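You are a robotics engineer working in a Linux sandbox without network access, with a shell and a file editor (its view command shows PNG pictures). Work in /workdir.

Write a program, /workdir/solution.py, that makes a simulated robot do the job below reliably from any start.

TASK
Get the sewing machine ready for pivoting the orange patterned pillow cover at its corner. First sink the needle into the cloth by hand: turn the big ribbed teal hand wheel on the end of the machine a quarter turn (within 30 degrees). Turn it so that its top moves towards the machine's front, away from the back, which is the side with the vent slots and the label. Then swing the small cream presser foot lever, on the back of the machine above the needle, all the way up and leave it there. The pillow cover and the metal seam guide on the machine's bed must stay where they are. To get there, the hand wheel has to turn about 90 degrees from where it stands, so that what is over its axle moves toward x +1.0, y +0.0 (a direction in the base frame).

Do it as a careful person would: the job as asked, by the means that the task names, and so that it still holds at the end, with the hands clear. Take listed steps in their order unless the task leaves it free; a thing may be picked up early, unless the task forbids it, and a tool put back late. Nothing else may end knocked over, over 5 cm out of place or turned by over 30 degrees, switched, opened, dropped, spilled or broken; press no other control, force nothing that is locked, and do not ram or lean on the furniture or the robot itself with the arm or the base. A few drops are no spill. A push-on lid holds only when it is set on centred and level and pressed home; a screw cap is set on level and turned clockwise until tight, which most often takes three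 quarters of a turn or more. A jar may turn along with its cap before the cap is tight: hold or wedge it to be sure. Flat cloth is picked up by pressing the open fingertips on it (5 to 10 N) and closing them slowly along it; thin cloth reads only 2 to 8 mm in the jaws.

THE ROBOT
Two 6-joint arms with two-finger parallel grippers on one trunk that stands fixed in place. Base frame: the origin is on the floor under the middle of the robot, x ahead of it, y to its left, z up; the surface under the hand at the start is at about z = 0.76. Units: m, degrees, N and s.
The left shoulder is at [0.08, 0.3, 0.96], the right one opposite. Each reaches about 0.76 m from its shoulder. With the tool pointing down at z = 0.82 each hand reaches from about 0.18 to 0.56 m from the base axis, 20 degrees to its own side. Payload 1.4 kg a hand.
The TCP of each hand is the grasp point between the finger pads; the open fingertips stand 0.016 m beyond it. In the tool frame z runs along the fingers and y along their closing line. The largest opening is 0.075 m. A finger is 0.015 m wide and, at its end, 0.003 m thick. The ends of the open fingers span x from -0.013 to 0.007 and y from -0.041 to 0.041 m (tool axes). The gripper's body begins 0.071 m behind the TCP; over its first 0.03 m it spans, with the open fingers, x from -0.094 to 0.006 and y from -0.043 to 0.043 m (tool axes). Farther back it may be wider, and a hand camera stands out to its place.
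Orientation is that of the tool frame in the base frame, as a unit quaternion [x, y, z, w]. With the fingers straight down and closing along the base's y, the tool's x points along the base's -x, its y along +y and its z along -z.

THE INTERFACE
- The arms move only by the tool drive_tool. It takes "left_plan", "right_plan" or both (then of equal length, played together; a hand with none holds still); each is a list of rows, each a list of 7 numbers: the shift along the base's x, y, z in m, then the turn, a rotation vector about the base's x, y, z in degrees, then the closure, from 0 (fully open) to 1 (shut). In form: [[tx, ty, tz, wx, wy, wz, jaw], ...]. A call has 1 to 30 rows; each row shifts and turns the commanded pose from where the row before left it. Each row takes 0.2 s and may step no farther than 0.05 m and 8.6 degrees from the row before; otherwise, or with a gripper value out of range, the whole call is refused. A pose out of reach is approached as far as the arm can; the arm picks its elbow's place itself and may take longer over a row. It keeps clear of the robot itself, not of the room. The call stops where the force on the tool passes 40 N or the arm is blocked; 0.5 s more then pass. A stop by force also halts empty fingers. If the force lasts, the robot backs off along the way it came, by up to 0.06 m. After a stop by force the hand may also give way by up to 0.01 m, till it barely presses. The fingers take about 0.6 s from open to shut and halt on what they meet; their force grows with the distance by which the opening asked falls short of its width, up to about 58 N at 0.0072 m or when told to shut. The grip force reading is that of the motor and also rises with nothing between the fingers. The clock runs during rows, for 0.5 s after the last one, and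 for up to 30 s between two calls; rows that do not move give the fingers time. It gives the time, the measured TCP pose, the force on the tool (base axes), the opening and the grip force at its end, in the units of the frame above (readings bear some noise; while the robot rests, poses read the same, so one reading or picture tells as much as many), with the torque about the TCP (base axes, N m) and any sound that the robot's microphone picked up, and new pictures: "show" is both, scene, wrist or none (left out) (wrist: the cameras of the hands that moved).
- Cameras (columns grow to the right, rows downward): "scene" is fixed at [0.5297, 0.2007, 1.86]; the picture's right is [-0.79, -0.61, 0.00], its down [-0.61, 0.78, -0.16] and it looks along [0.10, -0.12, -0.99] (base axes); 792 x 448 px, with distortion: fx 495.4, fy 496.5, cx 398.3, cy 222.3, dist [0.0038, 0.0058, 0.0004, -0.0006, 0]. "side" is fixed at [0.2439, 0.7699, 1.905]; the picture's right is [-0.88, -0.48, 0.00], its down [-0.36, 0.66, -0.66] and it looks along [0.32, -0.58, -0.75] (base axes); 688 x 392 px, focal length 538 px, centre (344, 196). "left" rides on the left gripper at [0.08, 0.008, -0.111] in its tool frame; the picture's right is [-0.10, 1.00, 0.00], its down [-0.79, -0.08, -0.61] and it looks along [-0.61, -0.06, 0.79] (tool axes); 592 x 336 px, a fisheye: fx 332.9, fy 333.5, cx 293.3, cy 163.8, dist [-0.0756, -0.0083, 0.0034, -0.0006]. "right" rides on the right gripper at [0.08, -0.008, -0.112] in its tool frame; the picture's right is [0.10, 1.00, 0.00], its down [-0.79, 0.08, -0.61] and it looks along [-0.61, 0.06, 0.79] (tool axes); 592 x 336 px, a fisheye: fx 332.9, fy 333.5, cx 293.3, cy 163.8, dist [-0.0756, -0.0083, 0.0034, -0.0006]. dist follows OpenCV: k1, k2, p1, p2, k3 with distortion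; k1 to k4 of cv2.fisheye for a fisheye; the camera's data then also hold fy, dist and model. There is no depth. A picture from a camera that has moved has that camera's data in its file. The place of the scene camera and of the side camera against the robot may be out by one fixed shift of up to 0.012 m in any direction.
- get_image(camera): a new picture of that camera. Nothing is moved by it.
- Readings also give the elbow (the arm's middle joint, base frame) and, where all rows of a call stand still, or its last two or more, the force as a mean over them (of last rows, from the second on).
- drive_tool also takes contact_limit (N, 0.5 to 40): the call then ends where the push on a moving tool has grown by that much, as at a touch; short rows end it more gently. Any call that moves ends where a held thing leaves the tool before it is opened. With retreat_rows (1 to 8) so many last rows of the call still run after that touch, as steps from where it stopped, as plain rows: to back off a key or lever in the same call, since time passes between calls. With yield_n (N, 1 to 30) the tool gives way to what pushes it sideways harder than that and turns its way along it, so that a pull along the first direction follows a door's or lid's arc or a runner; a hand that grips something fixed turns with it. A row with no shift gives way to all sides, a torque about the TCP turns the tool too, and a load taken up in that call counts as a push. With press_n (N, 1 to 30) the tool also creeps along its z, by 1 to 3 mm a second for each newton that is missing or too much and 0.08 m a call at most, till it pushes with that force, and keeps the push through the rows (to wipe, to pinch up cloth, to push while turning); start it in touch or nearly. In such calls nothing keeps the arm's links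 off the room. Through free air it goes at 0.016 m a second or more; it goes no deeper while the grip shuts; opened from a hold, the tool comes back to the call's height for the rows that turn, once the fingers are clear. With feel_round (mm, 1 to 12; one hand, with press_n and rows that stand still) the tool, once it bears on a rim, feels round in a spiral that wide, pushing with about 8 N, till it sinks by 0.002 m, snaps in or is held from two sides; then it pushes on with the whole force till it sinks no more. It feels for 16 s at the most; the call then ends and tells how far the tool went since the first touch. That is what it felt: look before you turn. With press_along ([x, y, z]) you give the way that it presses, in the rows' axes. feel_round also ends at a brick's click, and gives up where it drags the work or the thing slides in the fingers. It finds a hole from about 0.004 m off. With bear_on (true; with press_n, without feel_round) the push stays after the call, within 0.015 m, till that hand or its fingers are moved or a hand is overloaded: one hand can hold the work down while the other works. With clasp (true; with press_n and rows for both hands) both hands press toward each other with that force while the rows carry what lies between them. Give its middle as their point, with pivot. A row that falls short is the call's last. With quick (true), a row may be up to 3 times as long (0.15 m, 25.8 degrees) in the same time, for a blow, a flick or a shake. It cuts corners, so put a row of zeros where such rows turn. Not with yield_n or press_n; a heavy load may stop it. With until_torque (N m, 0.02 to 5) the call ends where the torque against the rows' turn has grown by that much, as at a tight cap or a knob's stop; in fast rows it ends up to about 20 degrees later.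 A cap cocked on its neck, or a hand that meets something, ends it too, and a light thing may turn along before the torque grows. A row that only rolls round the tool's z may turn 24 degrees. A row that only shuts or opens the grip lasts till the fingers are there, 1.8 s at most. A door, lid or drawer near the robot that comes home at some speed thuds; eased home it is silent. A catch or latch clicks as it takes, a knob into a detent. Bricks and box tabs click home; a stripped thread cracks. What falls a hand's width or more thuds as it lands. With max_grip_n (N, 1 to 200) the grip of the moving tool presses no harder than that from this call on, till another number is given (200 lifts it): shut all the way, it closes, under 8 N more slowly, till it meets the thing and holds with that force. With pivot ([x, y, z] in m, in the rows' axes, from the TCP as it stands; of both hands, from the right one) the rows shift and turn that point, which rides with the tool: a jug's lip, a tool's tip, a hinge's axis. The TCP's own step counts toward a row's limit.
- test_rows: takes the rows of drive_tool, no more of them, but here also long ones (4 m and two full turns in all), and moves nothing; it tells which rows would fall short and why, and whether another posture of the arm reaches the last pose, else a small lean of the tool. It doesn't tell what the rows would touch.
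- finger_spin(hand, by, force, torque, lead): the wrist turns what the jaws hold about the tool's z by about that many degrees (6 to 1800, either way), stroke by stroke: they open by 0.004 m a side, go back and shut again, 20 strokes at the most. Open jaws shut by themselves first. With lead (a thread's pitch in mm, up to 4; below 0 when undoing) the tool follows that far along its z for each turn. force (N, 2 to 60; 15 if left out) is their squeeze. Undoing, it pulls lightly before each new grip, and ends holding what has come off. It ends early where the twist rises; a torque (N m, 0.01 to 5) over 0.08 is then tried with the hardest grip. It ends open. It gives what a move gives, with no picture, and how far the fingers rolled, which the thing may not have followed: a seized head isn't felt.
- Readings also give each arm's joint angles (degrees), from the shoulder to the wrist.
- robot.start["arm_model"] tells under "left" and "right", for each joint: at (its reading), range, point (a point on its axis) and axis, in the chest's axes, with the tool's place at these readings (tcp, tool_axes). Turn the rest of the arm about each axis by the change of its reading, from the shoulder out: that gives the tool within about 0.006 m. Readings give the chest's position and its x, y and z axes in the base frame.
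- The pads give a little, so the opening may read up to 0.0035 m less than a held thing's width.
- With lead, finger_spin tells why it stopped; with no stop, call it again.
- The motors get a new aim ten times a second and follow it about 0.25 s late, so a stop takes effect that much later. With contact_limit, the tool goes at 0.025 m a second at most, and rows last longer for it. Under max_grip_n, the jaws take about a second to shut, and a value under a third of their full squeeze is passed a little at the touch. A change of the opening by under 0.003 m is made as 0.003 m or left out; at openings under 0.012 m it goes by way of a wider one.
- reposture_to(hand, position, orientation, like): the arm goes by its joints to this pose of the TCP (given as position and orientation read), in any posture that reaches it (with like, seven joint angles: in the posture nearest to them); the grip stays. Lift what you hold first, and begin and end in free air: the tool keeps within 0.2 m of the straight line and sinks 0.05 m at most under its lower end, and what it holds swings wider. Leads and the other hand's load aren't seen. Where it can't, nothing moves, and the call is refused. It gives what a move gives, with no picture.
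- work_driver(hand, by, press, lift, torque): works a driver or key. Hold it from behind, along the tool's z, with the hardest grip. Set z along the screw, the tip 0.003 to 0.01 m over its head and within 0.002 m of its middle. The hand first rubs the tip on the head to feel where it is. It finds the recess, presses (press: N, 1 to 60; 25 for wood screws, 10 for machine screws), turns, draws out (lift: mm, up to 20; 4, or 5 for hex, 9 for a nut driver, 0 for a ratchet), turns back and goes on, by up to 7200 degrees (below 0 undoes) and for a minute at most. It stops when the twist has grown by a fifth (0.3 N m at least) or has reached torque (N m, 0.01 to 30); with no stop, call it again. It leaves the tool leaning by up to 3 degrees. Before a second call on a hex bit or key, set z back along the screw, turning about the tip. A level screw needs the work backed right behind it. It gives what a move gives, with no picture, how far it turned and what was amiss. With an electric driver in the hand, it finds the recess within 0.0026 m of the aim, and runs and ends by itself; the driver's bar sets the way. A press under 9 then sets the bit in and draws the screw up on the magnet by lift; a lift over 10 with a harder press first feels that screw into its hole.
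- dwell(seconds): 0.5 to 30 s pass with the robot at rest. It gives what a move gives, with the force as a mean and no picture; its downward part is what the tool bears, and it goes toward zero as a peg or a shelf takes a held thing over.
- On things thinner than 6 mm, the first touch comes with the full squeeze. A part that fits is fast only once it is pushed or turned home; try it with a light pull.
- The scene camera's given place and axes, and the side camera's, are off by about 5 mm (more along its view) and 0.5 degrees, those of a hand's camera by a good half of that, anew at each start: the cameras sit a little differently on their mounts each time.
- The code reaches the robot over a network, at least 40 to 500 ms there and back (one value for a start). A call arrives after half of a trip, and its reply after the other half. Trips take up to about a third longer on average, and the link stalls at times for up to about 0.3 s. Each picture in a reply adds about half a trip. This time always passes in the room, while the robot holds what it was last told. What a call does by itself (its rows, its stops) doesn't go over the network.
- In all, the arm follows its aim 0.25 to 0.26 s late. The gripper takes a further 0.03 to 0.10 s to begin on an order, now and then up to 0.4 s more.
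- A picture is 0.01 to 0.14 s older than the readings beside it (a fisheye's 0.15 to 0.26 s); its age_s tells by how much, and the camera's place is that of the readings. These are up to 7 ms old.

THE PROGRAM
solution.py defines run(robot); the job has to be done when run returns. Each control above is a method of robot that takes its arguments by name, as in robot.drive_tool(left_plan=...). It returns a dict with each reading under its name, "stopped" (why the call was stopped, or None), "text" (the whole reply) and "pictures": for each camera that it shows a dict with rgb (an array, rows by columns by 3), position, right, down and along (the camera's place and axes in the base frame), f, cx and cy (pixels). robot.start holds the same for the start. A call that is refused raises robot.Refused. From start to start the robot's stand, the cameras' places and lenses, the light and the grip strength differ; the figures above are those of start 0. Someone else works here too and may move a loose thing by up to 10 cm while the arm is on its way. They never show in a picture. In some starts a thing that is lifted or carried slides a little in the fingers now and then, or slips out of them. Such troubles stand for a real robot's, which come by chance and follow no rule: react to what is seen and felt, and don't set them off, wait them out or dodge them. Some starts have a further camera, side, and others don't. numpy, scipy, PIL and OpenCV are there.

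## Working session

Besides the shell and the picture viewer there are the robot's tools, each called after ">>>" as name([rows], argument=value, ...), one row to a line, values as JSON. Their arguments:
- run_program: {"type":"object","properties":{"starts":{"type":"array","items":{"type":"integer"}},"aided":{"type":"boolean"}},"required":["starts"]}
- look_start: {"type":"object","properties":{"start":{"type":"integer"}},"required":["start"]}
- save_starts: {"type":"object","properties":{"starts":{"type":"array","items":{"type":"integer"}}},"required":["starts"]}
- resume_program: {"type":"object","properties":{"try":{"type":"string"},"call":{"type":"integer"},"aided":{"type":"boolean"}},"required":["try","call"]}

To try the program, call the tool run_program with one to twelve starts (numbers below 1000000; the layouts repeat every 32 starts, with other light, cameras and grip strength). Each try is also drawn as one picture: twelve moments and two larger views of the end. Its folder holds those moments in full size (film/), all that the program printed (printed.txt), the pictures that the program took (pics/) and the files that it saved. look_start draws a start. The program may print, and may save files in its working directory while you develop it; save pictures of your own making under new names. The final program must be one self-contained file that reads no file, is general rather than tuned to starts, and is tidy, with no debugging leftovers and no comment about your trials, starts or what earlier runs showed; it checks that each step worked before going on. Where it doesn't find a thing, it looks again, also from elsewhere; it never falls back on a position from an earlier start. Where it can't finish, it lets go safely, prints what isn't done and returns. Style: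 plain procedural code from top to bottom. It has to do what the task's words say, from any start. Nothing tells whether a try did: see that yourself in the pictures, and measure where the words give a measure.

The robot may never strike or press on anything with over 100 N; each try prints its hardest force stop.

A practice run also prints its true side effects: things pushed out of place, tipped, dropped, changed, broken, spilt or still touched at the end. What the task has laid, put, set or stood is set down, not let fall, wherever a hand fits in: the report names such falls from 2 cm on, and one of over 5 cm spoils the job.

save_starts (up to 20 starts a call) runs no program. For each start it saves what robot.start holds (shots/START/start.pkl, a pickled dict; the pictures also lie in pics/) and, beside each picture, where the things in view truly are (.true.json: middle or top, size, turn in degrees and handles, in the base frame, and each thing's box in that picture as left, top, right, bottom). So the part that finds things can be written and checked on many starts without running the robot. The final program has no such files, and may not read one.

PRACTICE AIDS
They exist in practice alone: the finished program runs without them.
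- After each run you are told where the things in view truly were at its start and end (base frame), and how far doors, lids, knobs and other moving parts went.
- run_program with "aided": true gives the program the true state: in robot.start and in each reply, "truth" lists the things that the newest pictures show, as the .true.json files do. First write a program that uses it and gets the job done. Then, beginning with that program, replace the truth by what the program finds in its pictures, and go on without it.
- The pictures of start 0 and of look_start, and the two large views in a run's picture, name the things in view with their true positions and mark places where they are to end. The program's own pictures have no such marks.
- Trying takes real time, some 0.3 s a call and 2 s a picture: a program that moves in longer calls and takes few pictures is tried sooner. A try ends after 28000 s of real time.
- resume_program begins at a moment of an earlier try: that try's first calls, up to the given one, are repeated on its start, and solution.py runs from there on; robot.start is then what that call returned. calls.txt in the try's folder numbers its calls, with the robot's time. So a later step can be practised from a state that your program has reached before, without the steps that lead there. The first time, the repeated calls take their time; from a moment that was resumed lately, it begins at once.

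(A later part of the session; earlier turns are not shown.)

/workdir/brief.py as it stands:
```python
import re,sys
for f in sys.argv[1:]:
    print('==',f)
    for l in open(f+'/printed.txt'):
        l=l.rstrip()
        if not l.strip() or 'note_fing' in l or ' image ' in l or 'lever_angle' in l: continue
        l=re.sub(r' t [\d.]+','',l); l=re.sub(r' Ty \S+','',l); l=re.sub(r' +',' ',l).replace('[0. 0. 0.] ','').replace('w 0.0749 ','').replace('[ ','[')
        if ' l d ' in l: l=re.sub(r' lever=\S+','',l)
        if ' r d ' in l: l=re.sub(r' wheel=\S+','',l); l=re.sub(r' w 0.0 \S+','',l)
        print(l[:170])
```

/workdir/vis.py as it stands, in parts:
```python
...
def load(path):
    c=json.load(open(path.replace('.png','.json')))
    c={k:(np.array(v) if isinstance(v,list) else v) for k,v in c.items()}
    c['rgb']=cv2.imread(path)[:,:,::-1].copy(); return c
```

>>> run_program(starts=[10,12], aided=true)

```text
start 10: the program ran to its end; ended at 122 s after 108 calls; force stops 0; side effects: foot lever was not taken as far as it goes; picture: runs/010_start10/film.png
truly, at the start (base frame, m): hand wheel middle [0.692, 0.16, 1.006], turned to 0.0 degrees (shut 0.0, open 360.0); presser foot lever middle [0.631, -0.16, 0.957], turned to -0.0 degrees (shut 0.0, open 70.0); pillow front panel middle [0.605, -0.239, 0.792], its own corners [[0.705, -0.363, 0.761], [0.717, -0.138, 0.843], [0.54, -0.092, 0.767], [0.606, -0.254, 0.766]], 71% lying open; magnetic seam guide middle [0.692, -0.126, 0.846], turned 90.0 degrees; practice square middle [0.45, 0.34, 0.76], its own corners [[0.515, 0.275, 0.76], [0.515, 0.405, 0.76], [0.385, 0.405, 0.76], [0.385, 0.275, 0.76]], 100% lying open; thread spool middle [0.254, 0.31, 0.802], turned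 90.0 degrees; thread spool middle [0.254, 0.258, 0.802], turned 90.0 degrees; sewing machine cord middle [0.519, -0.256, 0.772]; thread spool middle [0.254, 0.362, 0.802], turned 90.0 degrees; thread spool middle [0.254, 0.206, 0.802], turned 90.0 degrees; thread spool middle [0.254, 0.414, 0.802], turned 90.0 degrees; thread rack middle [0.23, 0.31, 0.788], turned 90.0 degrees; thread spool middle [0.206, 0.31, 0.802], turned 90.0 degrees; thread spool middle [0.206, 0.258, 0.802], turned 90.0 degrees; thread spool middle [0.206, 0.362, 0.802], turned 90.0 degrees; thread spool middle [0.206, 0.206, 0.802], turned 90.0 degrees
truly, at the end (base frame, m): hand wheel middle [0.692, 0.16, 1.006], turned to 90.1 degrees (shut 0.0, open 360.0); presser foot lever middle [0.631, -0.16, 0.957], turned to -0.0 degrees (shut 0.0, open 70.0); pillow front panel middle [0.605, -0.239, 0.792], its own corners [[0.705, -0.363, 0.761], [0.717, -0.138, 0.843], [0.54, -0.092, 0.767], [0.606, -0.254, 0.766]], 71% lying open; magnetic seam guide middle [0.692, -0.126, 0.846], turned 90.0 degrees; sewing machine cord middle [0.519, -0.256, 0.772]; pillow back panel middle [0.606, -0.239, 0.792], its own corners [[0.707, -0.363, 0.76], [0.717, -0.138, 0.841], [0.541, -0.092, 0.767], [0.609, -0.254, 0.767]], 71% lying open; presser foot middle [0.689, -0.149, 0.868], slid to -0.0009 (shut -0.002, open 0.006); needle bar middle [0.699, -0.148, 0.877], slid to -0.018 (shut -0.018, open 0.013); winder spindle middle [0.708, 0.096, 1.062], turned to 0.0 degrees (shut 0.0, open 360.0); thread spool middle [0.678, 0.028, 1.082], turned 90.0 degrees; carrying handle middle [0.665, -0.065, 1.06], turned to -0.0 degrees (shut 0.0, open 90.0); thread tension dial middle [0.749, -0.195, 1.008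], turned to -0.0 degrees (shut -80.0, open 80.0); sewing machine middle [0.718, -0.039, 0.931], turned 90.0 degrees; stitch pattern dial middle [0.749, 0.09, 1.008], turned to -60.0 degrees (shut -60.0, open 60.0); accessory flap middle [0.799, -0.142, 0.804], turned to -0.0 degrees (shut 0.0, open 88.0); power switch middle [0.709, 0.15, 0.865], turned to 12.0 degrees (shut -12.0, open 12.0)
truly, parts that move: hand wheel turns from 0 (shut) to 360 (open) degrees: 0 at the start, -3.4 to 90.1 on the way, 90.1 at the end; presser foot lever turns from 0 (shut) to 70 (open) degrees: -0 at the start, -0 to -0 on the way, -0 at the end; power switch turns from -12 (shut) to 12 (open) degrees: 12 at the start, 12 to 12 on the way, 12 at the end; winder spindle turns from 0 (shut) to 360 (open) degrees: -0 at the start, -0 to -0 on the way, 0 at the end; stitch pattern dial turns from -60 (shut) to 60 (open) degrees: -60 at the start, -60 to -60 on the way, -60 at the end; carrying handle turns from 0 (shut) to 90 (open) degrees: -0 at the start, -0 to -0 on the way, -0 at the end; presser foot slides from -2 (shut) to 6 (open) mm: -0.9 at the start, -0.9 to -0.9 on the way, -0.9 at the end; needle bar slides from -18 (shut) to 13 (open) mm: -0 at the start, -18 to -0 on the way, -18 at the end

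start 12: the program ran to its end; ended at 158 s after 168 calls; force stops 0; side effects: none; picture: runs/010_start12/film.png
truly, at the start (base frame, m): hand wheel middle [0.742, 0.21, 1.006], turned to 0.0 degrees (shut 0.0, open 360.0); presser foot lever middle [0.681, -0.11, 0.957], turned to -0.0 degrees (shut 0.0, open 70.0); pillow front panel middle [0.655, -0.189, 0.792], its own corners [[0.755, -0.313, 0.761], [0.767, -0.088, 0.843], [0.59, -0.042, 0.767], [0.656, -0.204, 0.766]], 71% lying open; magnetic seam guide middle [0.742, -0.076, 0.846], turned 90.0 degrees; thread spool middle [0.304, 0.308, 0.802], turned 90.0 degrees; thread spool middle [0.304, 0.256, 0.802], turned 90.0 degrees; thread spool middle [0.304, 0.36, 0.802], turned 90.0 degrees; thread spool middle [0.256, 0.308, 0.802], turned 90.0 degrees; thread spool middle [0.304, 0.412, 0.802], turned 90.0 degrees; thread spool middle [0.256, 0.256, 0.802], turned 90.0 degrees; thread spool middle [0.256, 0.36, 0.802], turned 90.0 degrees; thread rack middle [0.28, 0.36, 0.788], turned 90.0 degrees; practice square middle [0.5, 0.39, 0.76], its own corners [[0.565, 0.325, 0.76], [0.565, 0.455, 0.76], [0.435, 0.455, 0.76], [0.435, 0.325, 0.76]], 100% lying open; thread spool middle [0.256, 0.412, 0.802], turned 90.0 degrees; thread spool middle [0.304, 0.464, 0.802], turned 90.0 degrees; sewing machine cord middle [0.569, -0.206, 0.772]
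truly, at the end (base frame, m): hand wheel middle [0.742, 0.21, 1.006], turned to 88.6 degrees (shut 0.0, open 360.0); presser foot lever middle [0.677, -0.11, 0.995], turned to 68.9 degrees (shut 0.0, open 70.0); pillow front panel middle [0.654, -0.189, 0.792], its own corners [[0.755, -0.313, 0.761], [0.767, -0.088, 0.843], [0.59, -0.042, 0.767], [0.656, -0.204, 0.766]], 71% lying open; magnetic seam guide middle [0.742, -0.076, 0.846], turned 90.0 degrees; sewing machine cord middle [0.569, -0.206, 0.772]; presser foot middle [0.739, -0.099, 0.875], slid to 0.0059 (shut -0.002, open 0.006); needle bar middle [0.749, -0.098, 0.877], slid to -0.0179 (shut -0.018, open 0.013); carrying handle middle [0.715, -0.015, 1.06], turned to -0.0 degrees (shut 0.0, open 90.0); thread spool middle [0.728, 0.078, 1.082], turned 90.0 degrees; winder spindle middle [0.758, 0.146, 1.062], turned to 0.0 degrees (shut 0.0, open 360.0); thread tension dial middle [0.799, -0.145, 1.008], turned to -0.0 degrees (shut -80.0, open 80.0); sewing machine middle [0.768, 0.011, 0.931], turned 90.0 degrees; stitch pattern dial middle [0.799, 0.14, 1.008], turned to -60.0 degrees (shut -60.0, open 60.0); accessory flap middle [0.849, -0.092, 0.804], turned to -0.0 degrees (shut 0.0, open 88.0); power switch middle [0.759, 0.2, 0.865], turned to 12.0 degrees (shut -12.0, open 12.0); thread spool middle [0.304, 0.256, 0.802], turned 90.0 degrees
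truly, parts that move: hand wheel turns from 0 (shut) to 360 (open) degrees: 0 at the start, 0 to 88.9 on the way, 88.6 at the end; presser foot lever turns from 0 (shut) to 70 (open) degrees: -0 at the start, -0 to 70 on the way, 68.9 at the end; winder spindle turns from 0 (shut) to 360 (open) degrees: -0 at the start, -0 to -0 on the way, 0 at the end; carrying handle turns from 0 (shut) to 90 (open) degrees: -0 at the start, -0 to -0 on the way, -0 at the end; stitch pattern dial turns from -60 (shut) to 60 (open) degrees: -60 at the start, -60 to -60 on the way, -60 at the end; power switch turns from -12 (shut) to 12 (open) degrees: 12 at the start, 12 to 12 on the way, 12 at the end; presser foot slides from -2 (shut) to 6 (open) mm: -0.9 at the start, -0.9 to 6 on the way, 5.9 at the end; needle bar slides from -18 (shut) to 13 (open) mm: -0 at the start, -17.9 to -0 on the way, -17.9 at the end
```

```bash
cd /workdir && python margins.py runs/010_*; for s in 10 12; do grep -h 'real ' runs/010_start$s/printed.txt | sed 's/np.float64//; s/array//; s/  */ /g' | tr '\n' ';'; echo; done; python brief.py runs/010_start10 | grep -v real | awk 'NR>=18 && NR<=62 || NR>=92'
```

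```text
== runs/010_start10 ['The hand wheel is turned by 88 degrees.', 'Not done: raising the presser foot lever (the presser foot lever was not found).']
 tips [[0.62, 0.11], [0.62, 0.23], [0.62, 0.48], [0.48, 0.5], [0.5, 0.54]]
 machine [None, None, None, None, [720.0, 144.0, 1006.0], None, None, None, None, [723.0, 141.0, 1006.0]]
 wheel [None, None, None, None, (691, 176, 1008, 4), (691, 172, 1006, 4), None, (690, 175, 1007, 4), (691, 172, 1007, 5), (690, 172, 1006, 48), (690, 172, 1006, 93)]
 lever [None, None, None, None, (661, -160, 989, None)]
 grips [(0.0702, 36.5), (0.0702, 36.1)] maxF {'left': 10.9, 'right': 6.2}
== runs/010_start12 ['The hand wheel is turned by 88 degrees.', 'The presser foot lever stands at 69 of 70 degrees.']
 tips [[0.57, 0.01], [0.57, 0.43], [0.43, 0.57], [0.51, 0.57]]
 machine [None, None, None, None, [768.0, 201.0, 1006.0], None, None, None, None, [768.0, 201.0, 1006.0]]
 wheel [None, None, None, None, (740, 222, 1012, 2), (741, 219, 1008, 3), None, (740, 223, 1010, 3), (741, 221, 1009, 3), (740, 220, 1009, 50), (741, 220, 1009, 91)]
 lever [None, None, None, None, (702, -109, 988, -2), (704, -105, 985, -1), (691, -114, 1000, -4), None, None, None, None, (703, -109, 984, 69)]
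 grips [(0.07, 30.1), (0.07, 29.5)] maxF {'left': 14.0, 'right': 30.3}
 lead before snap 54, max 98; z before snap 6, top [30.9 31.7 31.6]
 real wheel (([ 690.5, 176.3, 1007.3]), 3.0); real wheel (([ 690.8, 176.2, 1007.8]), 3.0); real wheel (([ 690.4, 176.3, 1009.5]), 3.0); real wheel None; real wheel (([ 690.5, 175.5, 1008. ]), 4.0); real wheel (([ 690.6, 172.3, 1006.2]), 4.0); real wheel (([ 690.7, 173. , 1006.2]), 4.0); real wheel (([ 689.8, 174.6, 1007.3]), 4.0); real wheel (([ 690.8, 172.5, 1006.8]), 5.0); real wheel (([ 690.5, 171.7, 1006.3]), 48.0); real wheel (([ 690.4, 171.8, 1006.3]), 93.0); real lever (([ 659.1, -159.6, 987.2]), (-2.0)); real lever (([ 659.3, -158.7, 987. ]), (-4.0)); real lever (([ 662.7, -158.4, 989.3]), (19.0)); real lever (([ 657.4, -156.3, 987.3]), (-2.0)); real lever (([ 661.3, -159.9, 988.9]), None);
 real wheel (([ 741. , 218.5, 1009.1]), 2.0); real wheel (([ 740.6, 220.1, 1009.7]), 2.0); real wheel (([ 740.9, 224.5, 1012.9]), 1.0); real wheel None; real wheel (([ 740.5, 222.4, 1011.9]), 2.0); real wheel (([ 740.9, 219.4, 1008.4]), 3.0); real wheel (([ 740.8, 218.2, 1008. ]), 3.0); real wheel (([ 740.4, 222.8, 1009.8]), 3.0); real wheel (([ 740.7, 220.7, 1008.9]), 3.0); real wheel (([ 740.3, 220. , 1008.7]), 50.0); real wheel (([ 740.7, 220.3, 1009.4]), 91.0); real lever (([ 702.6, -108.6, 986.9]), (-2.0)); real lever (([ 702.7, -108.3, 986.9]), (-2.0)); real lever (([ 704.6, -106.7, 987.6]), None); real lever (([ 701.6, -105.6, 986.5]), (-4.0)); real lever (([ 702. , -109.1, 987.8]), (-2.0)); real lever (([ 703.9, -104.9, 985. ]), (-1.0)); real lever (([ 691.2, -114.1, 999.8]), (-4.0)); real lever (([ 705.5, -107.9, 984.5]), (70.0)); real lever (([ 704.5, -107.9, 983.1]), (70.0)); real lever (([ 701.9, -105. , 986.2]), (71.0)); real lever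 None; real lever (([ 702.7, -108.9, 984.1]), (69.0));
19 l d [0. 0. -60.] j 0.0 p [718.7 248.8 977.4] F [-8.0, -1.4, 3.7] 0.0 wheel=0.0
 > find_wheel None
21 l d [-30. 0. 30.] j 0.0 p [691.1 249.4 998. ] F [6.2, -0.1, -2.1] 0.0 wheel=0.0
 > find_wheel (array([690.5, 175.5, 1008. ]), 4.0)
23 l d [-0.6 -43.9 10. ] j 0.0 p [689.7 209.4 1009.5] F [1.4, 1.1, -1.3] 0.1 wheel=0.0
24 l d [0.8 -3.9 -1.5] j 0.0 p [689.7 207.5 1008.9] F [-1.0, 0.5, -1.6] 0.1 wheel=0.0
25 l d [0.8 -2. -0.9] j 0.0 p [689.6 204.6 1008.8] F [0.3, 1.0, -0.6] 0.1 wheel=0.0
26 l d [0.9 0.9 -0.8] j 0.0 p [689.8 204.9 1009.3] F [-2.4, 0.1, -0.8] 0.1 wheel=0.0
27 l d [0.7 0.6 -1.3] j 0.0 p [690.1 204.8 1009.9] F [-3.0, 0.4, 0.8] 0.1 wheel=0.0
28 l d [0.4 0.7 -1.9] j 0.0 p [690.7 205.6 1011.1] F [-7.4, 0.4, 2.4] 0.1 wheel=0.0
29 l d [-0.2 -0.1 -3.1] j 0.0 p [691.1 205.4 1009.9] F [-4.3, 0.8, 1.7] 0.1 wheel=0.0
30 l d [-0.6 0.1 -1.9] j 0.0 p [691.4 205.4 1008.5] F [-2.9, -0.8, 1.9] 0.1 wheel=0.0
 > find_wheel (array([690.6, 172.3, 1006.2]), 4.0)
32 l d [-0.8 -3.1 -2.3] j 0.0 p [691.3 204.7 1006.1] F [-3.2, -0.2, 2.1] 0.0 wheel=0.0
33 l d [-0.7 -2.4 0.1] j 0.0 p [691. 200.8 1006.6] F [-1.6, 0.2, 1.2] 0.0 wheel=0.0
34 l d [-0.4 1.5 -0.4] j 0.0 p [691. 201.1 1006.6] F [-1.4, 0.5, 1.8] 0.1 wheel=0.0
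35 l d [-0.4 1.2 -0.4] j 0.0 p [690.5 201.6 1007.3] F [3.8, 0.2, 0.2] 0.1 wheel=0.0
36 l d [0.1 0.7 -1.1] j 0.0 p [690.3 202.1 1007.3] F [0.1, 0.2, 1.6] 0.2 wheel=0.0
37 l d [0.3 0.2 -1.1] j 0.0 p [690.2 202.4 1007.1] F [0.8, 0.0, 2.0] 0.0 wheel=0.0
 > find_wheel None
39 l d [0.1 49.3 6.4] j 0.0 p [689.6 252.4 1007. ] F [2.6, -0.1, 1.3] 0.1 wheel=0.0
 > find_wheel (array([689.8, 174.6, 1007.3]), 4.0)
41 l d [0.2 -47.8 0.3] j 0.0 p [689.3 204.3 1006.9] F [2.3, 0.9, -1.8] 0.1 wheel=0.0
 > find_wheel (array([690.8, 172.5, 1006.8]), 5.0)
43 l d [1.5 -11.8 -0.1] j 0.0 p [689.9 194. 1003.5] F [-3.7, 0.9, -0.1] 0.1 wheel=0.0
44 l d [0.9 -1.5 3.3] j 0.0 p [691. 192.9 1003.9] F [-1.0, -0.1, -1.2] 0.1 wheel=0.0
45 l d [-0.2 -0.4 2.9] j 0.0 p [691.7 192.3 1003.1] F [-0.9, 1.1, -2.4] 0.0 wheel=0.0
46 l d [-0.9 0.2 3.7] j 0.0 p [691.8 192.3 1004.6] F [2.6, 0.8, -4.9] 0.1 wheel=0.0
47 l d [-1. 0.2 2.2] j 0.0 p [691.4 192.6 1010.1] F [4.8, 0.1, -2.5] 0.1 wheel=0.0
48 l d [-0.6 -0.1 -3.3] j 0.0 p [691.2 192.2 1009.4] F [3.8, 0.2, -1.4] 0.0 wheel=0.0
49 l d [-0.4 0.3 -2.6] j 0.0 p [690.4 192.3 1008.3] F [2.7, 0.5, -0.5] 0.1 wheel=0.0
50 l d [0.4 -6.8 -1.5] j 0.0 p [690.4 187.5 1008.4] F [-4.0, 1.6, 1.0] 0.0 wheel=-0.1
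51 l d [0.4 -2. -1.6] j 0.0 p [690.6 187.3 1008.5] F [-3.3, 0.5, 0.7] 0.1 wheel=-0.1
52 l d [0.2 -1.8 -1.7] j 0.0 p [690.9 187. 1008.6] F [-4.2, 1.5, 1.4] 0.0 wheel=-0.3
53 l d [-0.1 -1.5 -1.8] j 0.0 p [691. 186.8 1008.3] F [-5.1, 1.4, 0.9] 0.1 wheel=-0.3
54 l d [-0.2 -14.3 -1.5] j 0.0 p [693.3 184.9 1008.7] F [-5.9, 2.5, 2.6] 0.0 wheel=-2.3
55 l d [-2.5 -10.4 -1.9] j 0.0 p [689.8 162.7 1007.3] F [-2.3, -0.1, 3.2] 0.1 wheel=-3.4
56 l d [1. 9.8 -0.5] j 0.0 p [689. 165.2 1005.6] F [-4.5, 0.4, 1.5] 0.0 wheel=-3.4
57 l d [1.8 7.3 1.2] j 0.0 p [689.4 168.3 1006.1] F [-4.8, 0.0, 3.2] 0.0 wheel=-3.4
58 l d [1.4 4.2 0.7] j 0.0 p [690.2 172.4 1006.7] F [-5.6, -0.5, 1.7] 0.0 wheel=-3.4
59 l d j 1.0 p [690.5 172.2 1005. ] F [-3.4, -0.4, 1.2] w 0.0702 36.5 wheel=-3.0
60 l d [-1.3 -3.5 0.7] [-0. 47. -0.] j 1.0 p [689.8 170.5 1007.4] F [-5.2, 0.0, -0.3] w 0.0702 36.4 wheel=43.3
61 l d [-0.7 -1.7 2.4] [-1. -1. -1.] j 1.0 p [689.8 171.1 1007.7] F [1.6, -0.1, 0.7] w 0.0702 36.2 wheel=43.3
62 l d j 0.0 p [689.6 170.3 1007.5] F [0.2, 0.7, -0.3] 0.1 wheel=43.3
63 l d [0. 37.2 0. ] j 0.0 p [691. 206.1 1005.5] F [-0.6, -1.4, -1.2] 0.2 wheel=43.3
93 r d [69.1 14.1 -49. ] j 1.0 p [578.9 -195.1 923. ] F [-4.8, -0.7, 3.6] lever=-0.0
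 > find_lever None
95 r d [-26.9 -18.9 2. ] j 1.0 p [554.2 -213.2 916.6] F [4.0, 2.1, -2.8] lever=-0.0
96 r d [-2.2 -0.8 8.4] j 1.0 p [552.1 -214.1 928.8] F [2.9, 0.7, -3.9] lever=-0.0
 > find_lever None
98 r d [39.9 30.1 36.2] j 1.0 p [589.1 -186.5 959.5] F [-3.8, -3.4, -0.6] lever=-0.0
99 r d [2.9 2.5 5.5] j 1.0 p [592.4 -184.3 963.3] F [-1.0, -0.1, -4.1] lever=-0.0
 > find_lever None
101 r d [-40.4 10.3 -48.3] j 1.0 p [555.7 -172.2 928.6] F [0.7, -0.5, 2.5] lever=-0.0
102 r d [-3.7 -1.8 -13.6] j 1.0 p [551.3 -174. 914.6] F [0.2, -0.7, 2.7] lever=-0.0
 > find_lever None
104 r d [-9.3 -60. 40.4] j 1.0 p [541.4 -233.1 950. ] F [3.5, 2.4, -4.3] lever=-0.0
105 r d [0.6 -0.9 5. ] j 1.0 p [541.1 -235.2 952.1] F [1.1, 1.1, -3.4] lever=-0.0
 > find_lever (array([661.3, -159.9, 988.9]), None)
Not done: raising the presser foot lever (the presser foot lever was not found).
107 r d [-0.9 -0.8 -4.5] [0. 0. -0.] j 1.0 p [541.1 -235.3 951.8] F [0.8, 0.3, -0.8] lever=-0.0
108 r d [-69.3 0.1 9.8] j 1.0 p [473.4 -235.9 958.4] F [3.4, -0.4, -1.0] lever=-0.0
```

```bash
cd /workdir && python brief.py runs/010_start12 | grep -v real | awk '/ r d /{n++} n>=20 && n<=62' | cut -c1-130; cat > t18.py <<'E'
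import pickle,glob,numpy as np
np.set_printoptions(precision=1,suppress=True,linewidth=200)
LE={'left':[],'right':[]};B=[]
for f in sorted(glob.glob('runs/00[78]*/log.pkl')+glob.glob('runs/01*/log.pkl')):
    L=pickle.load(open(f,'rb')); st=L[0][2]; aim={h:np.array(st[h+'_position']) for h in LE}
    for k,a,r in L:
        if k=='find_wheel' and r is not None: rim=r[0]
        if k=='image' and a['camera'] in LE: LE[a['camera']].append((aim[a['camera']]-pos[a['camera']])*1000)
        if k=='drive':
            h='left' if 'left_plan' in a else 'right'; aim[h]=aim[h]+np.array(a[h+'_plan'])[:,:3].sum(0); pos={h:np.array(r[h+'_position']) for h in LE}
            if 'max_grip_n' in a: B.append((pos['left']-rim)*1000)
for h,v in LE.items(): print(h,np.min(v,0),np.max(v,0))
print('grip z - rim z',np.array(B)[:,2]); print('y',np.array(B)[:,1])
E
python t18.py
```

```text
112 r d [34.2 -0.1 -0.6] j 1.0 p [661.5 -106.1 937.5] F [-7.2, -3.4, 1.1] lever=-0.0
113 r d [-0.6 -0.8 -2.5] j 1.0 p [661.4 -106. 936.3] F [-1.7, -1.4, 1.7] lever=-0.0
114 r d [-0.4 -0.7 10. ] [-0. 0. 0.] j 1.0 p [661. -106.1 931. ] F [0.2, -0.2, -1.6] lever=-0.0
115 r d [-0.1 -0.6 10. ] [0. -1. 0.] j 1.0 p [661.4 -106.6 937. ] F [2.7, 2.9, -2.6] lever=-0.0
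116 r d [-0.4 -0.2 10. ] [0. -1. 0.] j 1.0 p [661.6 -106.9 948. ] F [2.6, 3.0, -1.2] lever=0.3
117 r d [-2.5 -0. 10. ] [-0. -0. -0.] j 1.0 p [658.7 -107.4 952.1] F [5.3, 3.3, -3.6] lever=4.7
118 r d [-2.4 0.3 10. ] [0. -1. -0.] j 1.0 p [656.7 -106.8 955.7] F [8.2, 5.5, -5.3] lever=8.5
119 r d [-2.2 -0.1 10. ] [0. -1. -0.] j 1.0 p [654.8 -107.1 959.7] F [7.4, 2.8, -5.9] lever=13.0
120 r d [-1.8 0.1 10. ] [1. -1. -0.] j 1.0 p [652.7 -106. 964. ] F [4.3, 2.7, -4.1] lever=18.3
121 r d [-1.1 -0.7 10. ] [1. -1. 0.] j 1.0 p [651.4 -107.3 968.5] F [1.7, 1.9, -5.2] lever=23.3
122 r d [-0.7 0.3 10. ] [0. -1. 0.] j 1.0 p [650.1 -107.7 972.4] F [2.8, 1.3, -5.9] lever=28.5
123 r d [-1.1 1.9 -66.1] [-2. 5. 1.] j 1.0 p [650.1 -106. 955.3] F [-4.3, -2.4, 2.8] lever=8.1
124 r d [-50. 0. 0.] j 1.0 p [601.5 -106.6 945.3] F [5.9, 4.1, -3.5] lever=8.1
125 r d [-7.6 -13.3 -15.3] j 1.0 p [592.6 -117.9 933.1] F [2.9, 3.2, -2.1] lever=8.1
 > find_lever (array([691.2, -114.1, 999.8]), np.float64(-4.0))
127 r d [20.6 1.8 16.7] j 1.0 p [611.3 -118.2 949.7] F [-4.1, -1.8, -1.0] lever=8.1
128 r d [1.9 2.1 0.1] j 1.0 p [613.4 -116.9 953.8] F [-2.8, -0.9, 0.2] lever=8.1
129 r d [-0.2 0.8 -4. ] j 1.0 p [613.5 -117.2 953.6] F [-1.8, -0.4, 2.0] lever=8.1
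130 r d [-0.3 1.1 -3.8] j 1.0 p [612.6 -115.4 948.9] F [-2.9, -2.0, 1.7] lever=8.1
131 r d [35.6 -0.7 0.9] j 1.0 p [647.7 -114.9 953.9] F [-6.7, -2.8, 1.6] lever=8.1
132 r d [0.5 -1.2 -4.1] j 1.0 p [649.5 -115.5 948.2] F [-3.3, -0.4, 2.7] lever=8.1
133 r d [-1.3 -0.6 1.6] j 1.0 p [649.4 -115.4 948.5] F [-1.3, 0.2, -0.7] lever=8.1
134 r d [-0.8 -0.5 10. ] [-0. 0. 0.] j 1.0 p [648.7 -115.6 946. ] F [3.0, 1.6, -3.1] lever=8.1
135 r d [-0.3 -0.4 10. ] [0. -1. 0.] j 1.0 p [648.2 -115.8 957.2] F [1.6, 1.8, -1.6] lever=8.2
136 r d [0. -0.2 10. ] [0. -0. -0.] j 1.0 p [647.5 -116.3 958.7] F [3.8, 1.8, -3.0] lever=8.7
137 r d [0.5 0.1 10. ] [0. -1. -0.] j 1.0 p [647.2 -116.3 960. ] F [-0.3, 0.7, -4.7] lever=9.8
138 r d [0. 0.1 10. ] [1. -1. -0.] j 1.0 p [646.4 -116.2 961.3] F [2.2, 1.2, -4.5] lever=11.0
139 r d [-0.1 0.1 10. ] [1. -1. -0.] j 1.0 p [645.4 -116.2 964.6] F [5.1, 2.8, -6.7] lever=14.0
140 r d [-0.9 0.1 10. ] [1. -1. 0.] j 1.0 p [644.4 -116.8 968. ] F [2.1, 1.5, -4.8] lever=18.0
141 r d [-1.5 0.5 10. ] [0. -1. 0.] j 1.0 p [642.2 -117. 973.9] F [3.8, 2.7, -6.4] lever=25.1
142 r d [-1.7 0.6 10. ] [0. -1. 0.] j 1.0 p [640.8 -116.8 978.2] F [-0.5, 1.1, -7.7] lever=30.9
143 r d [-1.6 0.5 10. ] [0. -1. 0.] j 1.0 p [639.4 -116.9 991. ] F [3.2, 5.3, -6.1] lever=48.6
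144 r d [-1.2 0.6 10. ] [-0. -0. 0.] j 1.0 p [639.9 -116.7 1011. ] F [1.3, 2.0, -5.6] lever=70.0
145 r d [2.4 0.4 10. ] [-1. 2. 0.] j 1.0 p [639.3 -116.5 1014.9] F [-4.3, -0.5, -5.3] lever=70.0
146 r d [2.8 0.3 10. ] [0. -0. -0.] j 1.0 p [639.9 -116.4 1015.4] F [-5.6, -0.9, -6.9] lever=70.0
147 r d [2.4 0.2 10. ] [1. -1. -0.] j 1.0 p [640.3 -116.4 1016. ] F [-9.7, -2.0, -6.0] lever=70.0
148 r d [2.1 0.2 10. ] [1. -2. 0.] j 1.0 p [640.6 -116.5 1015.9] F [-12.1, -2.2, -3.7] lever=70.0
149 r d [1.9 0.3 10. ] [1. -2. 0.] j 1.0 p [640.6 -116.6 1016.7] F [-18.7, -5.0, -6.0] lever=70.0
150 r d [1.9 0.3 10. ] [1. -2. 0.] j 1.0 p [640.9 -116.6 1016.6] F [-28.4, -8.5, -6.4] lever=70.0
151 r d [-14.3 -2.1 -118.1] [-6. 14. -2.] j 1.0 p [638.9 -115.4 1010. ] F [-2.5, 0.8, 1.1] lever=69.6
152 r d [-50. 0. 0.] j 1.0 p [593. -115.3 991.3] F [4.7, 1.5, -1.8] lever=68.9
153 r d [-11.8 -13.8 -46.5] j 1.0 p [577.9 -128.5 958.9] F [-0.1, 0.4, 3.3] lever=68.9
154 r d [3.3 -0.6 -14.1] j 1.0 p [580.1 -131.4 939.5] F [-2.1, -1.4, 2.6] lever=68.9
155 r d [1.1 2.3 5.3] j 1.0 p [581.3 -130.6 942.5] F [0.4, 0.8, -1.0] lever=68.9
 > find_lever None
left [ -2.2  -5.  -10.1] [ 3.5  3.8 20.8]
right [-2.3 -3.5 -8.1] [4.3 2.3 9.8]
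grip z - rim z [ 0.  -0.3  0.8 -0.1  1.4  0.8 -0.6  0.4 -1.2 -1.4  1.3  1.6  1.  -0.5  0.2  1.   1.   0.3 -1.8 -1.1 -0.9 -0.8]
y [-0.2 -0.6 -1.2 -1.6 -0.4 -0.6 -0.8 -1.3 -0.9 -1.  -1.1  0.6 -0.1 -1.4 -0.9 -0.1 -0.5 -0.7 -0.3  0.6 -0.7 -1.3]
```

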